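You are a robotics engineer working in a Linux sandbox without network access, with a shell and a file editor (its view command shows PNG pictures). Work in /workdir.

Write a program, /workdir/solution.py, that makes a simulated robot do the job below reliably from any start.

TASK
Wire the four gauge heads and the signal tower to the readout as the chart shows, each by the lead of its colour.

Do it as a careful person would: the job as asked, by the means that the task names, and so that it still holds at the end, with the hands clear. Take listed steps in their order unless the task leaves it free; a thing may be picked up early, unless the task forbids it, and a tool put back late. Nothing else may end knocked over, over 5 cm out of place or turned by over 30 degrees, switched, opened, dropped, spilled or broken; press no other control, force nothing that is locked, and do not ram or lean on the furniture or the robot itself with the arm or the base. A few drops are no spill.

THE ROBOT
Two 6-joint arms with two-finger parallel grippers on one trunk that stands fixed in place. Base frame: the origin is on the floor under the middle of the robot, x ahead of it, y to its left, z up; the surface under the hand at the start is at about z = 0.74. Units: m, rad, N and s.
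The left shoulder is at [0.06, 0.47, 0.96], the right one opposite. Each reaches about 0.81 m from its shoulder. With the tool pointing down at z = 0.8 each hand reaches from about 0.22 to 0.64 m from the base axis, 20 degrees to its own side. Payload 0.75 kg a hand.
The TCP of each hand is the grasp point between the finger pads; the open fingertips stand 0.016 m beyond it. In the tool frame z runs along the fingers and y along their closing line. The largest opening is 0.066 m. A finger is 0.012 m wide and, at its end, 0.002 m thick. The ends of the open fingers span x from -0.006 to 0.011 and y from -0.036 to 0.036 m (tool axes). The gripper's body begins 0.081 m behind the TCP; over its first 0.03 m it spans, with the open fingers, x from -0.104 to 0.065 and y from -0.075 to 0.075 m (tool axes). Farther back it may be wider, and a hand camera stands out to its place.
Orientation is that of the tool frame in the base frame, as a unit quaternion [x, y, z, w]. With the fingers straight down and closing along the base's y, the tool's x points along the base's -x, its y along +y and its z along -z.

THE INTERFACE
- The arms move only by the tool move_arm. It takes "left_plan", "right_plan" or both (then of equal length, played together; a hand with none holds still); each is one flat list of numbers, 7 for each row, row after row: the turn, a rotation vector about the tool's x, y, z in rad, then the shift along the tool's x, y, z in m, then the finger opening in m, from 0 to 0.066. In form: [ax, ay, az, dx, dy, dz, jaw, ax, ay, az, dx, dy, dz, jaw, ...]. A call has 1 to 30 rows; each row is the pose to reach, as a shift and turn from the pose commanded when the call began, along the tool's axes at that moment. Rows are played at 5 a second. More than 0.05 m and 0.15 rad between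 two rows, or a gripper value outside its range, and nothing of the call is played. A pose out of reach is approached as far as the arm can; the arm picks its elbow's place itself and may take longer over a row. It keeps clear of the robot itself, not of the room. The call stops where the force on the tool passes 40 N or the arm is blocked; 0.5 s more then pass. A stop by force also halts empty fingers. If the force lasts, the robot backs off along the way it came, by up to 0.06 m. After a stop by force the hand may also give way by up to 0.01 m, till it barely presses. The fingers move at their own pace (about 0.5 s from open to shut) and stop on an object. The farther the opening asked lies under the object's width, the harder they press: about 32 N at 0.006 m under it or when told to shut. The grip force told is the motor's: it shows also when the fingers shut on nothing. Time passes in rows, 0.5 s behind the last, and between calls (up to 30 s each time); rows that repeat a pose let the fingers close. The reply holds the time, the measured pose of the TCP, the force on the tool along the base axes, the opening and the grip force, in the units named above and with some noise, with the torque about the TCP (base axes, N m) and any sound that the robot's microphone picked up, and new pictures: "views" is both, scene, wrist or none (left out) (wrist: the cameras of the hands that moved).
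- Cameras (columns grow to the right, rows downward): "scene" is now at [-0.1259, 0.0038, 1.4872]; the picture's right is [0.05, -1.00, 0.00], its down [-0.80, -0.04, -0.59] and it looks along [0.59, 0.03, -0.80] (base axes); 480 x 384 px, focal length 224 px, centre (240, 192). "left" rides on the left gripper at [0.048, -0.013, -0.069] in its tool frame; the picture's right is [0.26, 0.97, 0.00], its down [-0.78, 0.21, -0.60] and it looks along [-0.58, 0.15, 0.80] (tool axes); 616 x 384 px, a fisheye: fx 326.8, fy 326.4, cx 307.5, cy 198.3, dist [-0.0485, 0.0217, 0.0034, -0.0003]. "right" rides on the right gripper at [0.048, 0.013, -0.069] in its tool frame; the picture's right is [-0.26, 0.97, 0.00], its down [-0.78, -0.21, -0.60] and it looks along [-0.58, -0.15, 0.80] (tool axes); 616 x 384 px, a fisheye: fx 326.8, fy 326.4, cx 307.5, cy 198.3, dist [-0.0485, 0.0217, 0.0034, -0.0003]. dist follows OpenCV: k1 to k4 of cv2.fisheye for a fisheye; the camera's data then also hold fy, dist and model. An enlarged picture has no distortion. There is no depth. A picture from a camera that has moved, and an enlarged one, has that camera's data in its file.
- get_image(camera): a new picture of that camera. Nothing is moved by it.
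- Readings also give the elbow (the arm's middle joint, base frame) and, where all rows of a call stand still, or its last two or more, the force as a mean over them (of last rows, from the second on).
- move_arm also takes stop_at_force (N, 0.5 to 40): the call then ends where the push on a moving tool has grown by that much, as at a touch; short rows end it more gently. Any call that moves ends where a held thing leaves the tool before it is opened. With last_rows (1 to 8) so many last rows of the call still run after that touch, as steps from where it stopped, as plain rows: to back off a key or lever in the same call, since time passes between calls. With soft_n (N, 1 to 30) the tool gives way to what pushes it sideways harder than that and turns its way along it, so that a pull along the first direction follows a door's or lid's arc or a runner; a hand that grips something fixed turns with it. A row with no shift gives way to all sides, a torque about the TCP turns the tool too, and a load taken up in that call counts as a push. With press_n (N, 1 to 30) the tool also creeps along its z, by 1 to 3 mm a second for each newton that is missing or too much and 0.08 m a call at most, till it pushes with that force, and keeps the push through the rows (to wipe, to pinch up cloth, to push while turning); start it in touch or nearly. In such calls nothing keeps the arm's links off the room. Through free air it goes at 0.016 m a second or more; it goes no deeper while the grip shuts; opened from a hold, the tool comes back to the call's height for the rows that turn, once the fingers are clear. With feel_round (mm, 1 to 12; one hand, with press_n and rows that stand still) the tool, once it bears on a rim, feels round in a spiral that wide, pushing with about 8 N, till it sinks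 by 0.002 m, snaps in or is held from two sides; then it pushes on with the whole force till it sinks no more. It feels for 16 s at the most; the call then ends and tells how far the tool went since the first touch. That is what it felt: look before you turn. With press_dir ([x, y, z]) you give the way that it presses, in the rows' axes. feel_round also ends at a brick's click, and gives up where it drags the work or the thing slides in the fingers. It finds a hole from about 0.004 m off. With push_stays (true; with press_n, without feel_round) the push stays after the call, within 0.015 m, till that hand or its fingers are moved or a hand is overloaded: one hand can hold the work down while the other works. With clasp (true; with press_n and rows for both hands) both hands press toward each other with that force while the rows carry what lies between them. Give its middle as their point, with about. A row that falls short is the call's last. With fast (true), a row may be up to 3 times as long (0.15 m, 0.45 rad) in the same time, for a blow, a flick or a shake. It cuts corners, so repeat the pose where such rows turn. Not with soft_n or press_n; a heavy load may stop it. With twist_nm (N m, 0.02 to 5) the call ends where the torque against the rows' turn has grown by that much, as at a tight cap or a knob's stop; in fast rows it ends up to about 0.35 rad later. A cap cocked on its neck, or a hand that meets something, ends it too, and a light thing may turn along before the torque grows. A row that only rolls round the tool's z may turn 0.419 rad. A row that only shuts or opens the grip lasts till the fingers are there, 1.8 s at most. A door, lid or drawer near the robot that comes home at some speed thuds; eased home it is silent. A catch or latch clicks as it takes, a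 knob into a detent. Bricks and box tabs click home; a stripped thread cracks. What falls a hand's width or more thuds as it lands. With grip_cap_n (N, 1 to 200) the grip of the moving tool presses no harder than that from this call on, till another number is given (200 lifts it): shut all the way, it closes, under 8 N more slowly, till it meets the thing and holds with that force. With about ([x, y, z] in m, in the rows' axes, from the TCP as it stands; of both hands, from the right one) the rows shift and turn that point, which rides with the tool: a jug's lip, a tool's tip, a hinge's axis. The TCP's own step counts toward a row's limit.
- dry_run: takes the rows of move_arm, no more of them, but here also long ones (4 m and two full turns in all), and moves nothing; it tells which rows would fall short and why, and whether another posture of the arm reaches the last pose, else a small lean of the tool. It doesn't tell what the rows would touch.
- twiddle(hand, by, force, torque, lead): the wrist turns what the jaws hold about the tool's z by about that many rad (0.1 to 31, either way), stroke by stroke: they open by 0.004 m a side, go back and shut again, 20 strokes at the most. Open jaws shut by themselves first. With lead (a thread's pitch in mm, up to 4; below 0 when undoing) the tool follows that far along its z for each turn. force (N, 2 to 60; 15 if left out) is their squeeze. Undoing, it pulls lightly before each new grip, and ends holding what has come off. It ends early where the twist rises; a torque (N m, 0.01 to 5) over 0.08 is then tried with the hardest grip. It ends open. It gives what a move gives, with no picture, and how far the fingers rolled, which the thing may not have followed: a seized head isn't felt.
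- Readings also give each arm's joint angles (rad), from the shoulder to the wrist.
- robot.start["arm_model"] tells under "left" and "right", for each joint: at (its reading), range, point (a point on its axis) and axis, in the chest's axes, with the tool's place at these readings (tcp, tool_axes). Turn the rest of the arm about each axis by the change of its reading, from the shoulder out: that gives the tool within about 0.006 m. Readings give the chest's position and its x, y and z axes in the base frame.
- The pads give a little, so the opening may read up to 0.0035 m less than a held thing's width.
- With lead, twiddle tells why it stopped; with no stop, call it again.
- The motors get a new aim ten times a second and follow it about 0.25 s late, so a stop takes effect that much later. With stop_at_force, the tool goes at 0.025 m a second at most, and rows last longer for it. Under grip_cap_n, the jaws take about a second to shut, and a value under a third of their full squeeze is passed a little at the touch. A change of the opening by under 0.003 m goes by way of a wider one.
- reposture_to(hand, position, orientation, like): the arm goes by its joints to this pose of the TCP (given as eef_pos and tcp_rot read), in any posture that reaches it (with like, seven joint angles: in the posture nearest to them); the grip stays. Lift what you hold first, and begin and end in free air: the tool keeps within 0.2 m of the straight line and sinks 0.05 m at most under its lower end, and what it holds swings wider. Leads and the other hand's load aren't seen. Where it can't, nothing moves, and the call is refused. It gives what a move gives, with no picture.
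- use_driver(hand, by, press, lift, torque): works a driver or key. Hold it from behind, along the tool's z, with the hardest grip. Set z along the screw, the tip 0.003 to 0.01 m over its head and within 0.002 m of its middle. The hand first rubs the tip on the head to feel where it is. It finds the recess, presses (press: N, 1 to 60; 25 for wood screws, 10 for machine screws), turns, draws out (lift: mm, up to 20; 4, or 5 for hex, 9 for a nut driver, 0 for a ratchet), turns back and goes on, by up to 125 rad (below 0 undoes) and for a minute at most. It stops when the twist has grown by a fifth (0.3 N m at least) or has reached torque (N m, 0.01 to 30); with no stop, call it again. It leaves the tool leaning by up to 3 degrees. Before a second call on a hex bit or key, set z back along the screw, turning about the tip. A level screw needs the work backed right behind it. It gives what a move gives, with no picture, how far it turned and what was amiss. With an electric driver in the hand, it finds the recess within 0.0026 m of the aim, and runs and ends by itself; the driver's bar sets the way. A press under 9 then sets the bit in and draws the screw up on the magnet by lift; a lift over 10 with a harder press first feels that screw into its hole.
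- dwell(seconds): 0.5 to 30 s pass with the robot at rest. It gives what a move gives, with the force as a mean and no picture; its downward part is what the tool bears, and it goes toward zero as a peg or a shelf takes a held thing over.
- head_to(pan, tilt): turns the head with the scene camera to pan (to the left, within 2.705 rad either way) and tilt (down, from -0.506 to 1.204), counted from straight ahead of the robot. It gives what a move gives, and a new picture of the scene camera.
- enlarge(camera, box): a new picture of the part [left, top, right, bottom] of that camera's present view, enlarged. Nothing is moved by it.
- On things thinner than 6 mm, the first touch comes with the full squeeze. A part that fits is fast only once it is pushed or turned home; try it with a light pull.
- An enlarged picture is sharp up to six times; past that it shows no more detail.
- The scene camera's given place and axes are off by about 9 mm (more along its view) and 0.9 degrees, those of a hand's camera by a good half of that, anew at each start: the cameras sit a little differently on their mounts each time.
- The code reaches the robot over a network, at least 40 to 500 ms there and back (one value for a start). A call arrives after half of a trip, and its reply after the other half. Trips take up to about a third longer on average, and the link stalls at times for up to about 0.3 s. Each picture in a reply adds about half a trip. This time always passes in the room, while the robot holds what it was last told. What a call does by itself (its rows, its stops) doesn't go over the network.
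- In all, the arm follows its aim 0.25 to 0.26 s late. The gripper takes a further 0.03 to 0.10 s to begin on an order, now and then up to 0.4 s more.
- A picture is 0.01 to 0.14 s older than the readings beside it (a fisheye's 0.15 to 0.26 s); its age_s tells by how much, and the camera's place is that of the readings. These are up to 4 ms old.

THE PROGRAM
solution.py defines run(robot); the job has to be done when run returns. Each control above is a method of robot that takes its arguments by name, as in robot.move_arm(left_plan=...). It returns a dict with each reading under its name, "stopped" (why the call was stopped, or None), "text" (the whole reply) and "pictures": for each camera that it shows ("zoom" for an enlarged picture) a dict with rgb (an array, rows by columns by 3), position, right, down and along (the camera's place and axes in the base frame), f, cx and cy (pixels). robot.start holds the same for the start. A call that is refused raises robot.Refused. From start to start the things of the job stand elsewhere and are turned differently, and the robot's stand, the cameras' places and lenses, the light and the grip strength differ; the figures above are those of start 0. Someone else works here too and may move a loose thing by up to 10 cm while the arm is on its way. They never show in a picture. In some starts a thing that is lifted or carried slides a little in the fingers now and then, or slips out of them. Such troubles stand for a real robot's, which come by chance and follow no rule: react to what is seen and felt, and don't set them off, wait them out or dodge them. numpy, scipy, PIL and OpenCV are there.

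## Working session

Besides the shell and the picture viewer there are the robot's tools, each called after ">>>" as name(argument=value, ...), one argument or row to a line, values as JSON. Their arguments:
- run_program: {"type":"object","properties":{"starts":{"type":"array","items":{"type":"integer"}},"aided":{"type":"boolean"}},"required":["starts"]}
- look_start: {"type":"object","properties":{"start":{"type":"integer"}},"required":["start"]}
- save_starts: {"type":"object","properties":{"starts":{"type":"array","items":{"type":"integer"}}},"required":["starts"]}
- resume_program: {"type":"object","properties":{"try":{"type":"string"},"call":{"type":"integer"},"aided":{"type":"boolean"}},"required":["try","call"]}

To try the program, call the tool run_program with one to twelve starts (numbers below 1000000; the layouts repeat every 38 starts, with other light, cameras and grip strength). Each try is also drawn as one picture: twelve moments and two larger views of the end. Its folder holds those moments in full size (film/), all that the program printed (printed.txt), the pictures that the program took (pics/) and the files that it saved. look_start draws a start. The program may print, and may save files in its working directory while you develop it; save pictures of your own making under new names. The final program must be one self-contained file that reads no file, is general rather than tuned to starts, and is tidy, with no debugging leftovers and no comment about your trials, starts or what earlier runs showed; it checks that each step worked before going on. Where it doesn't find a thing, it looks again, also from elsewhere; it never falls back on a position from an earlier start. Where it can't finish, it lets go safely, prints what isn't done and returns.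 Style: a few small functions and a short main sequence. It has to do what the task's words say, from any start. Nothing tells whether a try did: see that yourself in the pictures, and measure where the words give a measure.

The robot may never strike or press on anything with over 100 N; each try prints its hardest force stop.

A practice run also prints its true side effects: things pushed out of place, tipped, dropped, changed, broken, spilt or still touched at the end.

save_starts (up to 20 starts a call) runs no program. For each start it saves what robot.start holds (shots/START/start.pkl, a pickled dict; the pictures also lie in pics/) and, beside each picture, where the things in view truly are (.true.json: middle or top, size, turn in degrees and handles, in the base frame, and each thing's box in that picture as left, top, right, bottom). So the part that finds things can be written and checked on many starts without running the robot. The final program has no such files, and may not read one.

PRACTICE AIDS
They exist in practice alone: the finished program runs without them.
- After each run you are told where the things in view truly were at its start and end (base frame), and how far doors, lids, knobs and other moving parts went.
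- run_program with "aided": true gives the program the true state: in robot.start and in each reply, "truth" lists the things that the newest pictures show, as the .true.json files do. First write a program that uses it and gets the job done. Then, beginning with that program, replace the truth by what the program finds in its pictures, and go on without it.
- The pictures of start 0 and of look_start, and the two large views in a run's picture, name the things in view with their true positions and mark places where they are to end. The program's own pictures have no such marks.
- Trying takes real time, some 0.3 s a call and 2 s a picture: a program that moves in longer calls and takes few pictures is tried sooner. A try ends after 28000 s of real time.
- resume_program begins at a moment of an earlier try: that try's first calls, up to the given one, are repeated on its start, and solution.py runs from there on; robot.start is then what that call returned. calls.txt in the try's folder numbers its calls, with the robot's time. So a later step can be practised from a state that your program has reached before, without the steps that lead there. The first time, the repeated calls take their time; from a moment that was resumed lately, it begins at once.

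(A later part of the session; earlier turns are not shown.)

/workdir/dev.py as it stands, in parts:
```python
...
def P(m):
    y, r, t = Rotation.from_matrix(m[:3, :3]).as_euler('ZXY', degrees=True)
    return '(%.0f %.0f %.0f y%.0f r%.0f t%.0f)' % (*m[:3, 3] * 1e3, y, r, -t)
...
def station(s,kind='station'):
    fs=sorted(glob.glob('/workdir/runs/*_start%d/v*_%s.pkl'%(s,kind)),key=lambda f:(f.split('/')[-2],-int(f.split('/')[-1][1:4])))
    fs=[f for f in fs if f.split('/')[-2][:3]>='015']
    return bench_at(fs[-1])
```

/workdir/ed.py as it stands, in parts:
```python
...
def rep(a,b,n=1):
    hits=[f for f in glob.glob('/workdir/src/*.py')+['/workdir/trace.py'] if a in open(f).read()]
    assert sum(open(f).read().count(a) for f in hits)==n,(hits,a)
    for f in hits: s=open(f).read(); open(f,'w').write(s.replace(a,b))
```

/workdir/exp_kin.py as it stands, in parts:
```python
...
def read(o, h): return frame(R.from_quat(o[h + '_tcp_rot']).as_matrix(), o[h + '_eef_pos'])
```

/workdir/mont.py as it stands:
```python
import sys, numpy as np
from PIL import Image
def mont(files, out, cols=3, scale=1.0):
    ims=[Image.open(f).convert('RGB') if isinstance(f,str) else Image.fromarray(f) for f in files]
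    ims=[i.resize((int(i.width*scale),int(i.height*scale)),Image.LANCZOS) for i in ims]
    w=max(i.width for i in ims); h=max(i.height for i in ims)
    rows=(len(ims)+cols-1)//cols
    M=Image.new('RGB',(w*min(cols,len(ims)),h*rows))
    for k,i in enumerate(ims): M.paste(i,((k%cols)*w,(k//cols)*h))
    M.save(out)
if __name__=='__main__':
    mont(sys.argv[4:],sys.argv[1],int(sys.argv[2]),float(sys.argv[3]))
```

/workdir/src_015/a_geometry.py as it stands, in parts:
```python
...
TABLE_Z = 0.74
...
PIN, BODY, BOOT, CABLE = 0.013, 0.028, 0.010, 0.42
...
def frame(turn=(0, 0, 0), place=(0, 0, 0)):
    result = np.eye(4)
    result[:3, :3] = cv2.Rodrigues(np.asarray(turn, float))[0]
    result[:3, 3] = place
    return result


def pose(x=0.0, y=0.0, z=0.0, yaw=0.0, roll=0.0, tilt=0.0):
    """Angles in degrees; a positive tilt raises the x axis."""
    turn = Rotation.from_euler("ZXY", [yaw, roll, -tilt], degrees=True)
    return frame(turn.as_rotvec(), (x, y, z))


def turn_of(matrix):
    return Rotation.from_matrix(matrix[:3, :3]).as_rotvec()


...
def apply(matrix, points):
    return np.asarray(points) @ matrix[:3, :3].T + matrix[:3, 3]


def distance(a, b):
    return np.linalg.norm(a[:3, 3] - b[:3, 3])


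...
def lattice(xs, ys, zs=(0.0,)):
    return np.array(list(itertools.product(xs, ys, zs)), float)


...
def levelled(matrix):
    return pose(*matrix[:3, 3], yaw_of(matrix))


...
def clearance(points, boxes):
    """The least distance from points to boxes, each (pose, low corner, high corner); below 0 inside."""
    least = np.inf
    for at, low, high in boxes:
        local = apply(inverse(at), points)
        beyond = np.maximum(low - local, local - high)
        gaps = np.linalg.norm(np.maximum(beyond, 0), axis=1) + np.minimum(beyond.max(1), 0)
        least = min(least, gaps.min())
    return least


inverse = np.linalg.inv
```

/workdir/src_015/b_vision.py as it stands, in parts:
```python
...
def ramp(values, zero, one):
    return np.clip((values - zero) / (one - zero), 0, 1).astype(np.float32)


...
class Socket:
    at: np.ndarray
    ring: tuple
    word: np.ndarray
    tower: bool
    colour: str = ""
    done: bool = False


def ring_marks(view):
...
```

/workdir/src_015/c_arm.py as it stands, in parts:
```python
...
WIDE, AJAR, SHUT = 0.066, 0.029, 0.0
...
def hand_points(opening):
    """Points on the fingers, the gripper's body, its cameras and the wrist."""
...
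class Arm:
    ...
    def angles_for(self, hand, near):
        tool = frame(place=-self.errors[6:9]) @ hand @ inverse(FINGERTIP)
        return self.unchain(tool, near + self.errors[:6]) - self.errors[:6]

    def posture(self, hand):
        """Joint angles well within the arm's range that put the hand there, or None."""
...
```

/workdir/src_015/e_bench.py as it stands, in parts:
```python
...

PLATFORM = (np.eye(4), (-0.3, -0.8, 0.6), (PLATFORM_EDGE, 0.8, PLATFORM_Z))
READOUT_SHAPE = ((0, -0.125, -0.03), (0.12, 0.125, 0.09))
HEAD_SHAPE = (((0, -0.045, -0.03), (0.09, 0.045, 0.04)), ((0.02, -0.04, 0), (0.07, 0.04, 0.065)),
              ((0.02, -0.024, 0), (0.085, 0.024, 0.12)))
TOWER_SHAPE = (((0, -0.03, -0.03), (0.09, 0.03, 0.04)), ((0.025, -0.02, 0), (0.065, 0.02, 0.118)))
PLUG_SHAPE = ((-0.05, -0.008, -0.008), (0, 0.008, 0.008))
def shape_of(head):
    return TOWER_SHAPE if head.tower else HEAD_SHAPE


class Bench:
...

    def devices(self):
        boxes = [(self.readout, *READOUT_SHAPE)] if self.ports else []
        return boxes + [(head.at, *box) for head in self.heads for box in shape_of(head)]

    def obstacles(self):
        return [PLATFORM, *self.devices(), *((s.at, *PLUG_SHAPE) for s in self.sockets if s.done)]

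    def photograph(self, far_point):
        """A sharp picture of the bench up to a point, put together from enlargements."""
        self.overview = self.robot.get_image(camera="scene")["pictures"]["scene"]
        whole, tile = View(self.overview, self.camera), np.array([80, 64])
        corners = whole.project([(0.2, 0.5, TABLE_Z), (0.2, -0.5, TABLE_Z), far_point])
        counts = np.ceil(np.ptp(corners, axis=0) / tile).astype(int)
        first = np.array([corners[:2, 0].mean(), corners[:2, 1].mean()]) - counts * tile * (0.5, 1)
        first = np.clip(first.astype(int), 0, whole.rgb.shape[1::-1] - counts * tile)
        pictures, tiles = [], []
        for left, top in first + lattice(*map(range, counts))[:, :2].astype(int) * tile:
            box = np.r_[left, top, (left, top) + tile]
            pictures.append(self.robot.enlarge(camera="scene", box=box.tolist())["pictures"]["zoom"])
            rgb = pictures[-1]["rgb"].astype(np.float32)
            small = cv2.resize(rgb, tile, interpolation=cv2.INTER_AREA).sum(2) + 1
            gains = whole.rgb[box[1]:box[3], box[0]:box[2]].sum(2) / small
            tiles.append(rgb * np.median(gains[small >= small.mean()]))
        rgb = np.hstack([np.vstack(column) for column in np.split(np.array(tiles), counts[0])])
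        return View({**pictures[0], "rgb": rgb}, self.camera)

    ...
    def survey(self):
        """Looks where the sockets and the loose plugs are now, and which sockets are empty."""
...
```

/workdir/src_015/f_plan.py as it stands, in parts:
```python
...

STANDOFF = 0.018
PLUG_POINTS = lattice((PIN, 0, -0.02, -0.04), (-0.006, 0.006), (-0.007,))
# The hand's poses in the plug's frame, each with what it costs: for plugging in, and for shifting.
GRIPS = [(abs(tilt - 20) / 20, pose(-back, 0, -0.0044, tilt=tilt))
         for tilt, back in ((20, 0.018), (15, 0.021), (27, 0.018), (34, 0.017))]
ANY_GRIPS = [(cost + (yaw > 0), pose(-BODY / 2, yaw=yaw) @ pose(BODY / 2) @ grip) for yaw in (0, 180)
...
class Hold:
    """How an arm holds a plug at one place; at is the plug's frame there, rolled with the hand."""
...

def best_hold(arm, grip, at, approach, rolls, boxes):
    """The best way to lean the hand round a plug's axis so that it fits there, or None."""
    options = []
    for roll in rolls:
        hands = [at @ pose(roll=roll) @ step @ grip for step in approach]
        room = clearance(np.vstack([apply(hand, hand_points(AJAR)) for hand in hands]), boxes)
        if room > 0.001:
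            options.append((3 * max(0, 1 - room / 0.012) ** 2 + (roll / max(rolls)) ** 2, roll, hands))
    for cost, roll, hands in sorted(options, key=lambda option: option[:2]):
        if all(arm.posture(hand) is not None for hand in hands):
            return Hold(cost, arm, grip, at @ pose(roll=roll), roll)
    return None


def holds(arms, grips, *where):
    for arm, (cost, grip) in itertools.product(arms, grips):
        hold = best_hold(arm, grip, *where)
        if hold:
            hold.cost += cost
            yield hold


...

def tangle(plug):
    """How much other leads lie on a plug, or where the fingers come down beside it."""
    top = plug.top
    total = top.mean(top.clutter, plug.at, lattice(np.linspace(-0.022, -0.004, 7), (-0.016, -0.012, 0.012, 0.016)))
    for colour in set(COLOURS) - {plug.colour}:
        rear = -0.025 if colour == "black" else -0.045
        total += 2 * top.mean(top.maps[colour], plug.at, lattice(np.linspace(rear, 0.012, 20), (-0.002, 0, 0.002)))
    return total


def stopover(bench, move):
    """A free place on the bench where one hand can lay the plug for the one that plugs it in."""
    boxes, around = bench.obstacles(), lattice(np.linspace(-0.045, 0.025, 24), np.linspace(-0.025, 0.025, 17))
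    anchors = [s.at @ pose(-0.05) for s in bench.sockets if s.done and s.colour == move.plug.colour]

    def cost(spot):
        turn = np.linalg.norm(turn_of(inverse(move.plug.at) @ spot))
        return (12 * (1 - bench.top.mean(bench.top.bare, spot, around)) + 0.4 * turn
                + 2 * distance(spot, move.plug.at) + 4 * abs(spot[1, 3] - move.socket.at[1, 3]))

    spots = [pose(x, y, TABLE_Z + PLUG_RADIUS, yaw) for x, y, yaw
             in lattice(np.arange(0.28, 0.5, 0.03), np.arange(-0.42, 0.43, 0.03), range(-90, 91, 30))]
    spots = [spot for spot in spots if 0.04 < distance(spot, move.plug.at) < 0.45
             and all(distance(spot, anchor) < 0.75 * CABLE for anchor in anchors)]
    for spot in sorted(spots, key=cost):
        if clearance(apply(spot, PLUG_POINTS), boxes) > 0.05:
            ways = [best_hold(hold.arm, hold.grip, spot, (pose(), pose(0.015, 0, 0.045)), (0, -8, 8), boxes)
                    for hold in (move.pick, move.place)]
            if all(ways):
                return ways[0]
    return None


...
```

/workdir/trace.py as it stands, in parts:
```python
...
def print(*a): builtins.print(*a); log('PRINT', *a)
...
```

View /workdir/tmp/m.png

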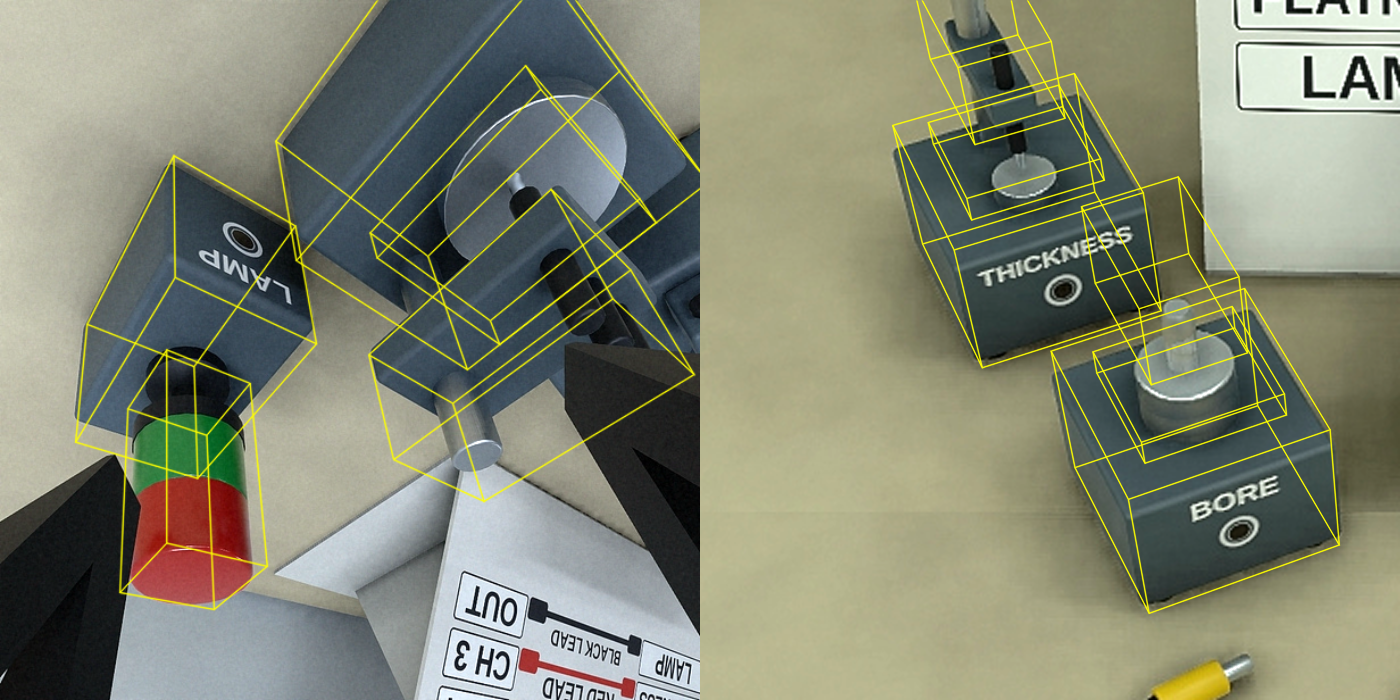

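```bash
cd /workdir && cat ed.py && python3 - <<'E'
from ed import rep
rep('src/a_geometry.py','''        gaps = np.linalg.norm(np.maximum(beyond, 0), axis=1) + np.minimum(beyond.max(1), 0)
        least = min(least, gaps.min())''','''        gaps = np.linalg.norm(np.maximum(beyond, 0), axis=-1) + np.minimum(beyond.max(-1), 0)
        least = np.minimum(least, gaps.min(-1))''')
rep('src/e_bench.py','''HEAD_SHAPE = (((0, -0.045, -0.03), (0.09, 0.045, 0.04)), ((0.02, -0.04, 0), (0.07, 0.04, 0.065)),
              ((0.02, -0.024, 0), (0.085, 0.024, 0.12)))
TOWER_SHAPE = (((0, -0.03, -0.03), (0.09, 0.03, 0.04)), ((0.025, -0.02, 0), (0.065, 0.02, 0.118)))''','''HEAD_SHAPE = (((0, -0.044, -0.03), (0.089, 0.044, 0.04)), ((0.02, -0.04, 0), (0.07, 0.04, 0.064)),
              ((0.022, -0.021, 0), (0.088, 0.021, 0.118)))
TOWER_SHAPE = (((0, -0.029, -0.03), (0.089, 0.029, 0.04)), ((0.027, -0.018, 0), (0.063, 0.018, 0.118)))''')
rep('src/e_bench.py','''PLATFORM = (''','''TABLE = (np.eye(4), (0, -1, 0), (1, 1, TABLE_Z))
PLATFORM = (''')
rep('src/e_bench.py','''    def devices(self):
        boxes = [(self.readout, *READOUT_SHAPE)] if self.ports else []
        return boxes + [(head.at, *box) for head in self.heads for box in shape_of(head)]

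    def obstacles(self):
        return [PLATFORM, *self.devices(), *((s.at, *PLUG_SHAPE) for s in self.sockets if s.done)]''','''    def devices(self, moved=()):
        """Boxes round the devices; moved holds (head, pose) for those that are to stand elsewhere."""
        places = {head: head.at for head in self.heads} | dict(moved)
        return [(self.readout, *READOUT_SHAPE)] + [(at, *box) for head, at in places.items() for box in shape_of(head)]

    def obstacles(self, moved=()):
        return [PLATFORM, *self.devices(moved), *((s.at, *PLUG_SHAPE) for s in self.sockets if s.done)]''')
rep('src/b_vision.py','''    done: bool = False
''','''    done: bool = False
    origin: np.ndarray = None
''')
rep('src/f_plan.py','''STANDOFF = 0.018
PLUG_POINTS = lattice((PIN, 0, -0.02, -0.04), (-0.006, 0.006), (-0.007,))''','''STANDOFF = 0.014
PLUG_POINTS = lattice((PIN, 0, -0.015, -0.03, -0.045), (-0.006, 0.006), (-0.007,))''')
rep('src/f_plan.py','''GRIPS = [(abs(tilt - 20) / 20, pose(-back, 0, -0.0044, tilt=tilt))
         for tilt, back in ((20, 0.018), (15, 0.021), (27, 0.018), (34, 0.017))]''','''GRIPS = [(abs(tilt - 23) / 20, pose(-back, 0, -0.0044, tilt=tilt))
         for tilt, back in ((23, 0.02), (15, 0.021), (29, 0.019), (36, 0.018))]''')
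s=open('src/f_plan.py').read()
a=s.index('def best_hold'); b=s.index('def tangle')
s=s[:a]+'''def holds(arms, grips, at, approach, rolls, boxes, opening=AJAR):
    """For each grip and arm, the best lean round a frame's x axis with which the hand fits there."""
    steps = np.array([[at @ frame((np.radians(roll), 0, 0)) @ step for step in approach] for roll in rolls])
    boxes = [box for box in boxes if clearance(at[None, :3, 3], [box]) < 0.2]
    for cost, grip in grips:
        hands = steps @ grip
        points = hand_points(opening) @ hands[..., :3, :3].swapaxes(2, 3) + hands[..., None, :3, 3]
        rooms = np.broadcast_to(clearance(points.reshape(len(rolls), -1, 3), boxes), len(rolls))
        costs = cost + 3 * ramp(rooms, 0.012, 0) ** 2 + (np.array(rolls) / max(rolls)) ** 2
        for arm in arms:
            for k in np.argsort(costs):
                if rooms[k] > 0.001 and all(arm.posture(hand) is not None for hand in hands[k]):
                    yield Hold(costs[k], arm, grip, at @ pose(roll=rolls[k]), rolls[k])
                    break


def cheapest(options):
    return min(options, key=lambda option: option.cost, default=None)


def bench_holds(arms, grips, at, boxes):
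    return holds(arms, grips, at, (pose(), pose(z=0.045)), range(-24, 25, 8), boxes)


def socket_holds(arms, at, boxes):
    approach = (pose(-0.004), pose(-PIN - STANDOFF))
    free = clearance(apply(at @ approach[1], PLUG_POINTS), boxes) > 0.001
    return holds(arms, GRIPS, at, approach, range(-48, 49, 8), boxes) if free else []


'''+s[b:]
s=s.replace('''            ways = [best_hold(hold.arm, hold.grip, spot, (pose(), pose(0.015, 0, 0.045)), (0, -8, 8), boxes)
                    for hold in (move.pick, move.place)]''','''            ways = [cheapest(holds([hold.arm], [(0, hold.grip)], spot, (pose(), pose(0.015, 0, 0.045)), (0, -8, 8), boxes))
                    for hold in (move.pick, move.place)]''')
open('src/f_plan.py','w').write(s)
E
cat > src/h_room.py <<'E'


# ---------------------------------------------------------------- making room before a socket

HEAD_MIDDLE, FEET_RADIUS = (0.045, 0, 0), 0.047
MOST_SHIFT, MOST_TURN = 0.04, np.radians(21)
TOUCH_GAP = 0.006
# The shut hand's poses in a frame that lies on a housing's side, x pointing into it.
TOUCHES = [(0, pose(-0.002 - TOUCH_GAP, tilt=tilt) @ pose(yaw=spin) @ pose(-0.0045))
           for tilt in (0, 10, 20, 35, 50) for spin in (0, 90, 180, 270)]


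@dataclass(eq=False)
class Shove:
    """The fingertips slide a head along the bench, to the pose `to`."""
    cost: float
    head: Socket
    touch: Hold
    shift: np.ndarray
    to: np.ndarray


def slid(at, contact, shift):
    """Where a head on four feet ends when a fingertip that touches it moves by that much."""
    step = shift / 4
    for k in range(4):
        middle = apply(at, HEAD_MIDDLE)
        lever = (contact + k * step - middle) * (1, 1, 0)
        slide = (FEET_RADIUS ** 2 * step + lever * (lever @ step)) / (FEET_RADIUS ** 2 + lever @ lever)
        at = frame(np.cross(lever, slide) / FEET_RADIUS ** 2, middle + slide) @ frame(place=-middle) @ at
    return at


def straying(head, at):
    """The shares of the allowed shift and turn that a head has used up at this pose."""
    change = inverse(head.at if head.origin is None else head.origin) @ at
    return np.array([np.linalg.norm(apply(change, HEAD_MIDDLE) - HEAD_MIDDLE) / MOST_SHIFT,
                     np.linalg.norm(turn_of(change)) / MOST_TURN])


def shoves(bench, head):
    """All the ways to slide a head a little without its meeting anything."""
    depth, half, _ = shape_of(head)[0][1]
    footprint = lattice(np.linspace(0, depth, 10), np.linspace(-half, half, 10))
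    others = [box for box in bench.obstacles() if box[0] is not head.at]
    plugs = [(plug.at, *PLUG_SHAPE) for plug in bench.plugs]
    for yaw, along in itertools.product((0, 90, 180, 270), (-1, -0.5, 0, 0.5, 1)):
        out, wide = (half, depth / 2) if yaw % 180 else (depth / 2, half)
        spot = head.at @ pose(depth / 2, 0, -0.005, yaw) @ pose(-out, along * (wide - 0.012))
        touch = cheapest(holds(bench.arms, TOUCHES, spot, [pose()], range(-60, 61, 15),
                               [TABLE, *bench.obstacles()], SHUT))
        for slant, length in itertools.product((-20, 0, 20), (0.016, 0.024, 0.032, 0.04) if touch else ()):
            shift = length * (spot @ pose(yaw=slant))[:3, 0]
            to, hand = slid(head.at, spot[:3, 3], shift), frame(place=shift) @ touch.at @ touch.grip
            if (straying(head, to).max() < 1 and clearance(apply(to, footprint), others) > 0.004
                    and clearance(apply(hand, hand_points(SHUT)), others) > 0.002
                    and touch.arm.posture(hand) is not None):
                crowding = 3 * ramp(clearance(apply(to, footprint), plugs), 0.04, 0.02)
                yield Shove(0.3 + touch.cost / 3 + (slant / 50) ** 2 + crowding + sum(straying(head, to) ** 4),
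                            head, touch, shift, to)


def tightness(bench, head, moved=()):
    """What it costs to plug in at a head; infinite where the hand does not fit."""
    hold = cheapest(socket_holds(bench.arms, dict(moved).get(head, head.at), bench.obstacles(moved)))
    return hold.cost if hold else np.inf


def choose_shove(bench, head):
    """The first of the one or two shoves that best clear the way to a head's socket, or None."""
    near = [other for other in bench.heads if distance(other.at, head.at @ pose(-0.08)) < 0.14]
    singles = [shove for other in near for shove in shoves(bench, other)]
    plans = [[shove] for shove in singles] + [[a, b] for a, b in itertools.combinations(singles, 2) if a.head is not b.head]
    before = {other: tightness(bench, other) for other in near if not other.done}
    best, least = [], 2 * before.pop(head)
    for cost, plan in sorted(((sum(shove.cost for shove in plan), plan) for plan in plans), key=lambda option: option[0]):
        moved = [(shove.head, shove.to) for shove in plan]
        if cost + 1 < least and (cost := cost + 2 * tightness(bench, head, moved)) < least:
            cost += sum(max(0, tightness(bench, other, moved) - old) for other, old in before.items() if old < np.inf)
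            if cost < least:
                best, least = plan, cost
    return best
E
cat > t11.py <<'E'
from dev import *
def fp(im,at,lo,hi,col,o):
    c=apply(at,[(lo[0],lo[1],0),(hi[0],lo[1],0),(hi[0],hi[1],0),(lo[0],hi[1],0)]); cv2.polylines(im,[px(c,o)],True,col,1,cv2.LINE_AA)
def px(c,o): return (np.c_[o[1]-c[:,1],o[0]-c[:,0]]*1000+(190,150)).astype('i4')
ims=[]
for s in map(int,sys.argv[1:]):
    b,v=station(s,'survey'); b.heads=[h for h in b.heads if h.at[1,3]<.7]; b.survey()
    for h in b.heads:
        c=tightness(b,h)
        if c<1.5: continue
        t=time.time(); plan=choose_shove(b,h); mv=[(x.head,x.to) for x in plan]; hd=cheapest(socket_holds(b.arms,dict(mv).get(h,h.at),b.obstacles(mv)))
        print(s,h.colour,'%.1f ->'%c,hd and '%.1f roll %d %s'%(hd.cost,hd.roll,P(hd.grip)[-4:]),'%.0fs'%(time.time()-t),*['\n    %s c%.1f tc%.1f roll%d grip%s shift %s stray %s'%(x.head.colour,x.cost,x.touch.cost,x.touch.roll,P(x.touch.grip),(x.shift[:2]*1e3).round(),(straying(x.head,x.to)*(40,21)).round()) for x in plan])
        im=np.full((380,380,3),255,'u1'); o=h.at[:3,3]
        for x in b.heads: fp(im,x.at,*shape_of(x)[0],(150,150,150),o)
        fp(im,b.readout,*READOUT_SHAPE,(150,150,150),o)
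        for p in b.plugs: fp(im,p.at,*PLUG_SHAPE,(0,0,0),o)
        for x in plan:
            fp(im,x.to,*shape_of(x.head)[0],(255,0,0),o); c=x.touch.at[:3,3]; cv2.arrowedLine(im,*map(tuple,px(np.array([c,c+x.shift]),o).tolist()),(0,0,255),2)
            cv2.line(im,*map(tuple,px(apply(x.touch.at@x.touch.grip,[(0,0,0),(0,0,.1)]),o).tolist()),(0,150,255),1)
        if hd: fp(im,levelled(hd.at),(-.065,-.007),(0,.007),(0,150,0),o)
        cv2.putText(im,str(s),(5,25),0,.8,(0,0,0),2); ims.append(im)
while len(ims)%4: ims.append(ims[0]*0)
cv2.imwrite('tmp/m.png',np.vstack([np.hstack(ims[k:k+4]) for k in range(0,len(ims),4)]))
E
timeout 560 python3 t11.py 3 8 10 11 16 18 20 21 22 26
```

```text
import glob
def rep(a,b,n=1):
    hits=[f for f in glob.glob('/workdir/src/*.py')+['/workdir/trace.py'] if a in open(f).read()]
    assert sum(open(f).read().count(a) for f in hits)==n,(hits,a)
    for f in hits: s=open(f).read(); open(f,'w').write(s.replace(a,b))Traceback (most recent call last):
  File "<stdin>", line 2, in <module>
  File "/workdir/ed.py", line 4, in rep
    assert sum(open(f).read().count(a) for f in hits)==n,(hits,a)
           ^^^^^^^^^^^^^^^^^^^^^^^^^^^^^^^^^^^^^^^^^^^^^
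AssertionError: ([], 'src/a_geometry.py')
Traceback (most recent call last):
  File "/workdir/t11.py", line 9, in <module>
    c=tightness(b,h)
  File "<string>", line 1278, in tightness
NameError: name 'cheapest' is not defined
```

View /workdir/tmp/m.png

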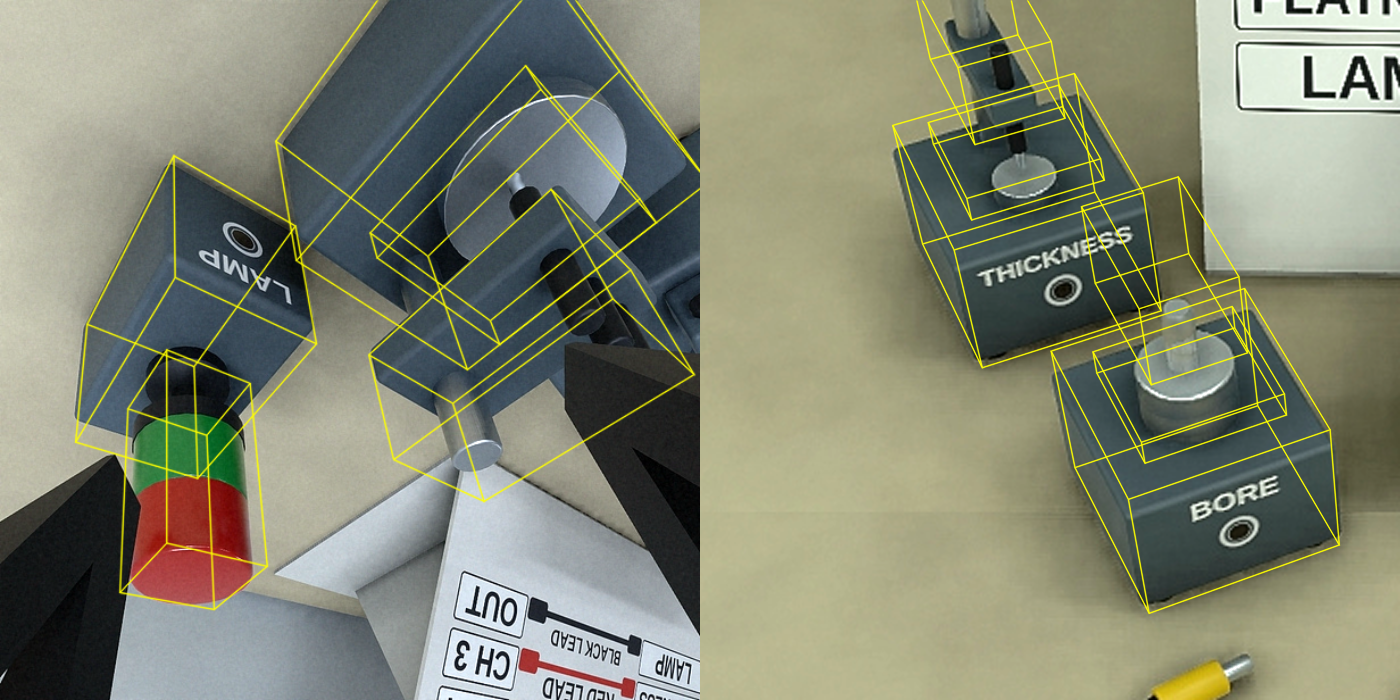

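```bash
cd /workdir && cat >> ed.py <<'E'
def span(a,b,new):
    """replace from the start of text a up to the start of text b (b=None: end of file)"""
    hits=[f for f in glob.glob('/workdir/src/*.py')+['/workdir/trace.py'] if a in open(f).read()]
    assert len(hits)==1,(hits,a)
    s=open(hits[0]).read(); i=s.index(a); j=s.index(b,i) if b else len(s); open(hits[0],'w').write(s[:i]+new+s[j:])
E
python3 - <<'E'
from ed import *
rep('''        gaps = np.linalg.norm(np.maximum(beyond, 0), axis=1) + np.minimum(beyond.max(1), 0)
        least = min(least, gaps.min())''','''        gaps = np.linalg.norm(np.maximum(beyond, 0), axis=-1) + np.minimum(beyond.max(-1), 0)
        least = np.minimum(least, gaps.min(-1))''')
span('HEAD_SHAPE = (((','PLUG_SHAPE','''HEAD_SHAPE = (((0, -0.044, -0.03), (0.089, 0.044, 0.04)), ((0.02, -0.04, 0), (0.07, 0.04, 0.064)),
              ((0.022, -0.021, 0), (0.088, 0.021, 0.118)))
TOWER_SHAPE = (((0, -0.029, -0.03), (0.089, 0.029, 0.04)), ((0.027, -0.018, 0), (0.063, 0.018, 0.118)))
''')
rep('''\nPLATFORM = (''','''\nTABLE = (np.eye(4), (0, -1, 0), (1, 1, TABLE_Z))
PLATFORM = (''')
span('    def devices(self):','    def photograph','''    def devices(self, moved=()):
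        """Boxes round the devices; moved holds (head, pose) for those that are to stand elsewhere."""
        places = {head: head.at for head in self.heads} | dict(moved)
        return [(self.readout, *READOUT_SHAPE)] + [(at, *box) for head, at in places.items() for box in shape_of(head)]

    def obstacles(self, moved=()):
        return [PLATFORM, *self.devices(moved), *((s.at, *PLUG_SHAPE) for s in self.sockets if s.done)]

''')
rep('''    done: bool = False
''','''    done: bool = False
    origin: np.ndarray = None
''')
rep('''STANDOFF = 0.018
PLUG_POINTS = lattice((PIN, 0, -0.02, -0.04), (-0.006, 0.006), (-0.007,))''','''STANDOFF = 0.014
PLUG_POINTS = lattice((PIN, 0, -0.015, -0.03, -0.045), (-0.006, 0.006), (-0.007,))''')
rep('''GRIPS = [(abs(tilt - 20) / 20, pose(-back, 0, -0.0044, tilt=tilt))
         for tilt, back in ((20, 0.018), (15, 0.021), (27, 0.018), (34, 0.017))]''','''GRIPS = [(abs(tilt - 23) / 20, pose(-back, 0, -0.0044, tilt=tilt))
         for tilt, back in ((23, 0.02), (15, 0.021), (29, 0.019), (36, 0.018))]''')
span('def best_hold','def tangle','''def holds(arms, grips, at, approach, rolls, boxes, opening=AJAR):
    """For each grip and arm, the best lean round a frame's x axis with which the hand fits there."""
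    steps = np.array([[at @ frame((np.radians(roll), 0, 0)) @ step for step in approach] for roll in rolls])
    boxes = [box for box in boxes if clearance(at[None, :3, 3], [box]) < 0.2]
    for cost, grip in grips:
        hands = steps @ grip
        points = hand_points(opening) @ hands[..., :3, :3].swapaxes(2, 3) + hands[..., None, :3, 3]
        rooms = np.broadcast_to(clearance(points.reshape(len(rolls), -1, 3), boxes), len(rolls))
        costs = cost + 3 * ramp(rooms, 0.012, 0) ** 2 + (np.array(rolls) / max(rolls)) ** 2
        for arm in arms:
            for k in np.argsort(costs):
                if rooms[k] > 0.001 and all(arm.posture(hand) is not None for hand in hands[k]):
                    yield Hold(costs[k], arm, grip, at @ pose(roll=rolls[k]), rolls[k])
                    break


def cheapest(options):
    return min(options, key=lambda option: option.cost, default=None)


def bench_holds(arms, grips, at, boxes):
    return holds(arms, grips, at, (pose(), pose(z=0.045)), range(-24, 25, 8), boxes)


def socket_holds(arms, at, boxes):
    approach = (pose(-0.004), pose(-PIN - STANDOFF))
    free = clearance(apply(at @ approach[1], PLUG_POINTS), boxes) > 0.001
    return holds(arms, GRIPS, at, approach, range(-48, 49, 8), boxes) if free else []


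''')
rep('''            ways = [best_hold(hold.arm, hold.grip, spot, (pose(), pose(0.015, 0, 0.045)), (0, -8, 8), boxes)
''','''            ways = [cheapest(holds([hold.arm], [(0, hold.grip)], spot, (pose(), pose(0.015, 0, 0.045)), (0, -8, 8), boxes))
''')
E
timeout 560 python3 t11.py 3 8 10 11 16 18 20 21 22 26
```

```text
3 black inf -> 0.5 roll 32 t23) 2s 
    red c1.9 tc3.3 roll-60 grip(-8 4 0 y-90 r0 t-0) shift [-30.  11.] stray [31.  6.]
8 blue 3.7 -> 0.5 roll -32 t23) 4s 
    blue c1.2 tc0.8 roll-15 grip(-8 -4 -0 y90 r-20 t-0) shift [22. 23.] stray [19. 17.]
10 black inf -> 0.5 roll 32 t23) 11s 
    black c1.7 tc1.3 roll45 grip(-8 -4 -0 y90 r-20 t-0) shift [ 33. -22.] stray [31. 18.]
11 black inf -> 0.5 roll 24 t23) 3s 
    red c0.5 tc0.6 roll0 grip(-8 -4 -0 y90 r-50 t0) shift [ 1. 16.] stray [16.  0.] 
    black c0.8 tc1.0 roll30 grip(-8 4 0 y-90 r20 t-0) shift [15. -5.] stray [14.  5.]
16 black 1.8 -> 0.4 roll 24 t23) 3s 
    black c0.7 tc0.8 roll15 grip(-8 4 0 y-90 r20 t-0) shift [24. -2.] stray [23.  6.]
18 black inf -> 0.2 roll 24 t23) 3s 
    red c0.6 tc0.6 roll0 grip(-8 -4 -0 y90 r-50 t0) shift [ 1. 24.] stray [20.  9.] 
    black c1.4 tc1.7 roll45 grip(-8 4 0 y-90 r20 t-0) shift [ 29. -13.] stray [25. 14.]
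20 black inf -> None 3s
21 black inf -> 1.2 roll -24 t23) 14s 
    green c1.7 tc0.6 roll0 grip(-8 -4 -0 y90 r-50 t0) shift [38. 11.] stray [40.  0.] 
    red c1.6 tc1.4 roll45 grip(-8 4 0 y-90 r20 t-0) shift [ -2. -40.] stray [38. 10.]
22 black inf -> 0.5 roll 32 t23) 5s 
    red c1.5 tc2.1 roll-45 grip(-8 -4 -0 y90 r-10 t-0) shift [-30.  11.] stray [31.  6.] 
    black c1.5 tc2.2 roll60 grip(-8 -4 -0 y90 r-10 t-0) shift [31. -8.] stray [25. 14.]
26 black inf -> None 16s
```

View /workdir/tmp/m.png

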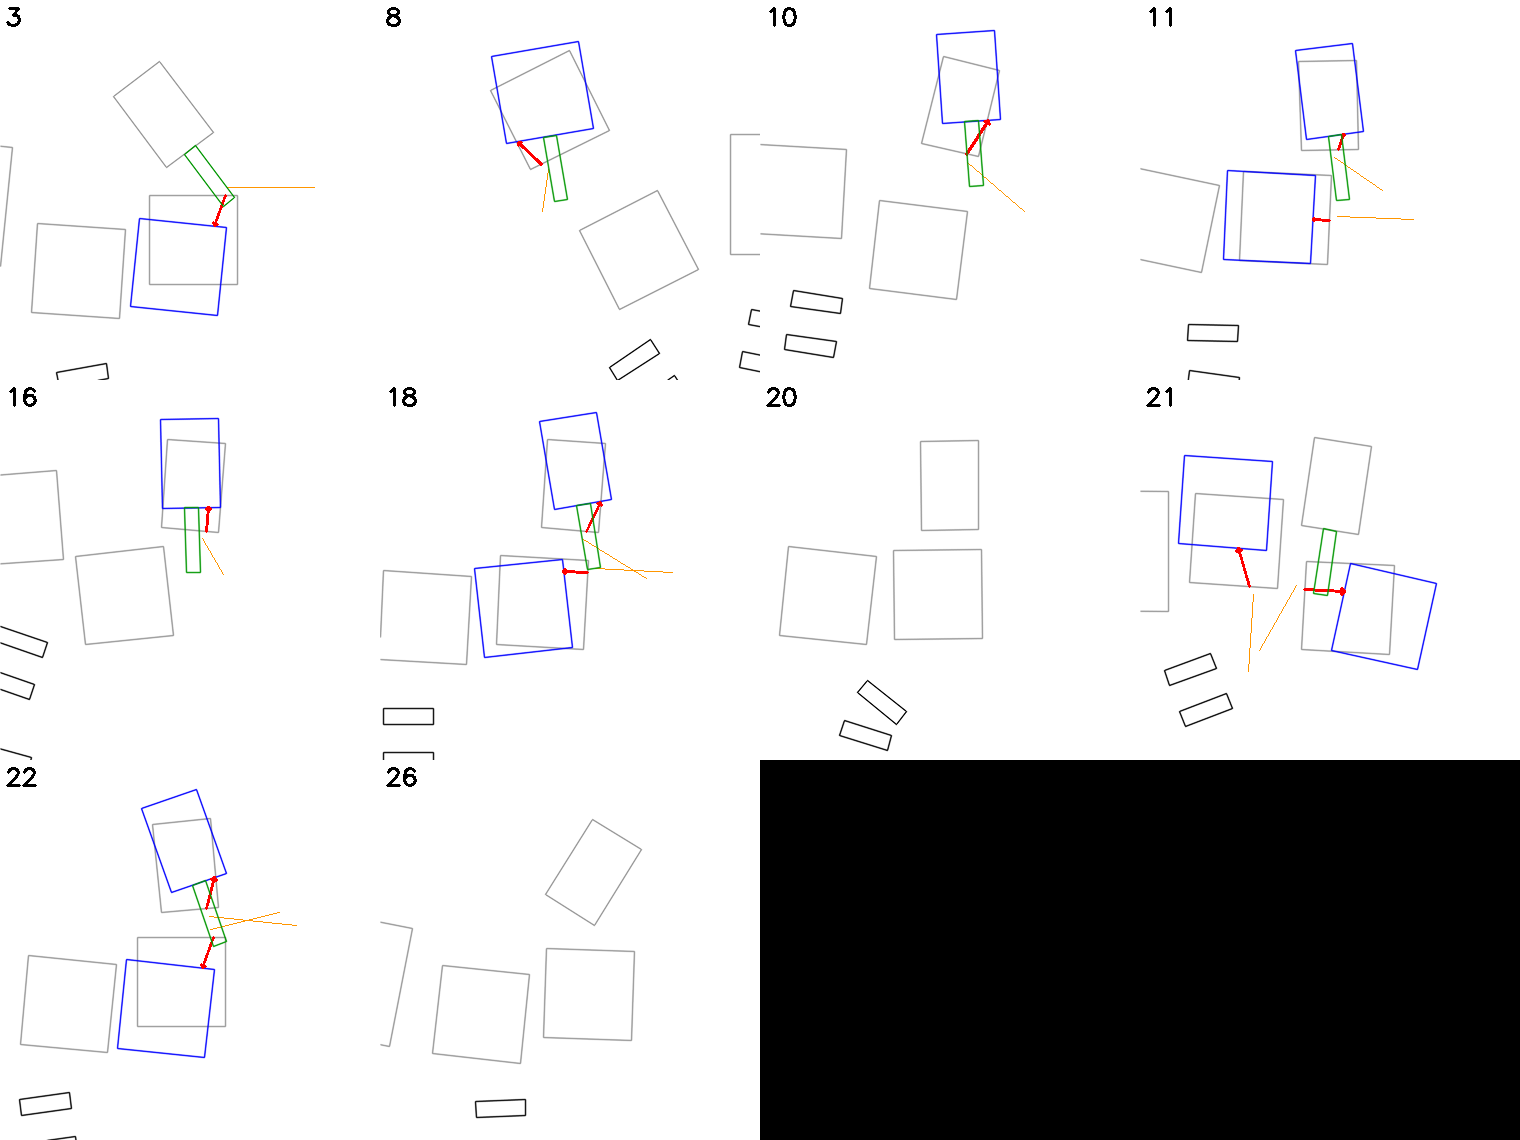

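```bash
cd /workdir && cat > t12.py <<'E'
from dev import *
for s in map(int,sys.argv[1:]):
    b,v=station(s,'survey'); b.survey(); arm=b.arms[1]
    if s==20: print(arm.limits.T, arm.points)
    for h in [h for h in b.heads if h.colour in('red','black','green')]:
        depth,half,_=shape_of(h)[0][1]; o=[]
        for yaw, along in itertools.product((0, 90, 180, 270), (-1, -0.5, 0, 0.5, 1)):
            out, wide = (half, depth / 2) if yaw % 180 else (depth / 2, half)
            spot = h.at @ pose(depth / 2, 0, -0.005, yaw) @ pose(-out, along * (wide - 0.012))
            class A: posture=lambda s,h:1
            t=[cheapest(holds([a], TOUCHES, spot, [pose()], range(-60, 61, 15),[TABLE, *b.obstacles()], SHUT)) for a in (arm,A())]
            if t[1]: o.append('%d/%g:%s(%.1f)'%(yaw,along,t[0] and '%.1f'%t[0].cost,t[1].cost))
        print(s,h.colour,' '.join(o))
E
python3 t12.py 20 26
```

```text
[[-3.054 -1.815  0.035 -3.054 -1.833 -3.054]
 [ 3.054  1.222  3.107  3.054  2.199  3.054]] [[ 0.06  -0.47   0.912]
 [ 0.06  -0.47   0.96 ]
 [ 0.13  -0.442  1.256]
 [ 0.316 -0.369  1.269]
 [ 0.408 -0.332  1.275]
 [ 0.407 -0.332  1.17 ]]
20 green 0/-1:0.6(0.6) 0/-0.5:0.6(0.6) 0/0:0.6(0.6) 0/0.5:0.6(0.6) 0/1:0.6(0.6) 90/0.5:None(3.5) 90/1:None(2.1) 180/-1:None(0.6) 180/-0.5:None(0.6) 180/0:None(0.6) 180/0.5:None(0.6) 180/1:None(0.8) 270/-1:2.2(2.2) 270/-0.5:3.2(3.2) 270/0.5:None(3.2) 270/1:None(2.2)
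20 red 0/-1:0.7(0.6) 0/-0.5:0.7(0.6) 0/0:0.7(0.6) 0/0.5:0.7(0.6) 0/1:0.7(0.6) 90/-1:0.6(0.6) 90/-0.5:0.6(0.6) 90/0:0.6(0.6) 90/0.5:0.6(0.6) 90/1:0.6(0.6) 180/-1:None(2.1) 180/1:None(2.9) 270/-1:None(2.7)
20 black 0/-1:None(3.3) 90/-1:0.9(0.6) 90/-0.5:0.9(0.6) 90/0:0.7(0.6) 90/0.5:0.7(0.6) 90/1:0.6(0.6) 180/-1:None(0.6) 180/-0.5:None(0.6) 180/0:None(0.6) 180/0.5:None(0.6) 180/1:None(0.6) 270/-1:None(1.0) 270/-0.5:None(0.8) 270/0:None(0.6) 270/0.5:None(0.6) 270/1:None(0.6)
26 green 0/-1:0.6(0.6) 0/-0.5:0.6(0.6) 0/0:0.6(0.6) 0/0.5:0.6(0.6) 0/1:0.6(0.6) 90/0.5:None(2.4) 90/1:1.0(0.9) 180/-1:None(0.6) 180/-0.5:None(0.6) 180/0:None(1.1) 180/0.5:None(0.8) 180/1:None(1.2) 270/-1:1.8(1.8) 270/-0.5:2.9(2.9) 270/1:None(3.3)
26 black 0/-0.5:None(3.3) 0/0:None(3.3) 0/0.5:None(2.5) 0/1:None(2.1) 90/-1:0.6(0.6) 90/-0.5:0.6(0.6) 90/0:0.6(0.6) 90/0.5:0.6(0.6) 90/1:0.8(0.8) 180/-1:None(0.6) 180/-0.5:None(0.6) 180/0:None(0.6) 180/0.5:None(0.6) 180/1:3.3(0.6) 270/-1:None(0.6) 270/-0.5:None(0.6) 270/0:None(0.6) 270/0.5:None(0.6) 270/1:None(0.6)
26 red 0/-1:0.7(0.6) 0/-0.5:0.6(0.6) 0/0:0.6(0.6) 0/0.5:0.6(0.6) 0/1:0.6(0.6) 90/-1:0.6(0.6) 90/-0.5:0.6(0.6) 90/0:0.6(0.6) 90/0.5:0.6(0.6) 90/1:0.6(0.6) 180/-1:None(3.1) 180/0:None(2.4) 180/0.5:2.6(1.3) 180/1:2.1(1.3) 270/1:None(1.8)
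```

```bash
cd /workdir && python3 - <<'E'
from dev import *
b,v=station(20,'survey'); arm=b.arms[1]; h=[h for h in b.heads if h.colour=='black'][0]
spot=h.at@pose(0,-.017,-.005)
for roll in (45,60,70):
  for tilt in (0,8):
    for spin in (90,270):
        hand=spot@pose(roll=roll)@pose(-.008,tilt=tilt)@pose(yaw=spin)@pose(-.0045)
        wrist=apply(hand,(0.0075,0,.216))-arm.points[1]
        q=arm.posture(frame(place=(-.06,0,0))@hand)
        print(roll,tilt,spin,'%.1f'%(1e3*clearance(apply(hand,hand_points(0)),[TABLE,*b.obstacles()])),'%.3f'%np.linalg.norm(wrist),arm.posture(hand),q is not None and arm.angles_for(hand,q))
print(arm.errors)
E
```

```text
45 0 90 -1.0 0.574 [-0.199  1.126  0.844  0.767  1.446 -2.083] [-0.199  1.126  0.844  0.767  1.446 -2.083]
45 0 270 -1.0 0.575 [-0.207  1.14   0.831  0.766  1.451  1.053] [-0.207  1.14   0.831  0.766  1.451  1.053]
45 8 90 -4.1 0.544 [-0.208  1.005  1.103  0.856  1.233 -2.208] [-0.208  1.005  1.103  0.856  1.233 -2.208]
45 8 270 -1.6 0.545 [-0.215  1.017  1.092  0.856  1.238  0.926] [-0.215  1.017  1.092  0.856  1.238  0.926]
60 0 90 1.5 0.586 None [-0.258  1.273  0.698  0.983  1.6   -2.134]
60 0 270 -4.5 0.588 None [-0.263  1.293  0.676  0.983  1.606  1.007]
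60 8 90 -0.9 0.557 [-0.269  1.134  0.998  1.063  1.406 -2.284] [-0.269  1.134  0.998  1.063  1.406 -2.284]
60 8 270 -6.8 0.559 None [-0.275  1.15   0.984  1.062  1.41   0.854]
70 0 90 -6.4 0.597 None [-0.285  1.407  0.54   1.131  1.712 -2.113]
70 0 270 -30.1 0.598 None False
70 8 90 -7.9 0.568 None [-0.297  1.237  0.905  1.192  1.524 -2.296]
70 8 270 -31.7 0.570 None [-0.301  1.256  0.886  1.191  1.528  0.844]
[ 0.002 -0.006 -0.001  0.007 -0.015  0.095 -0.001  0.    -0.003  0.003  0.006 -0.003]
```

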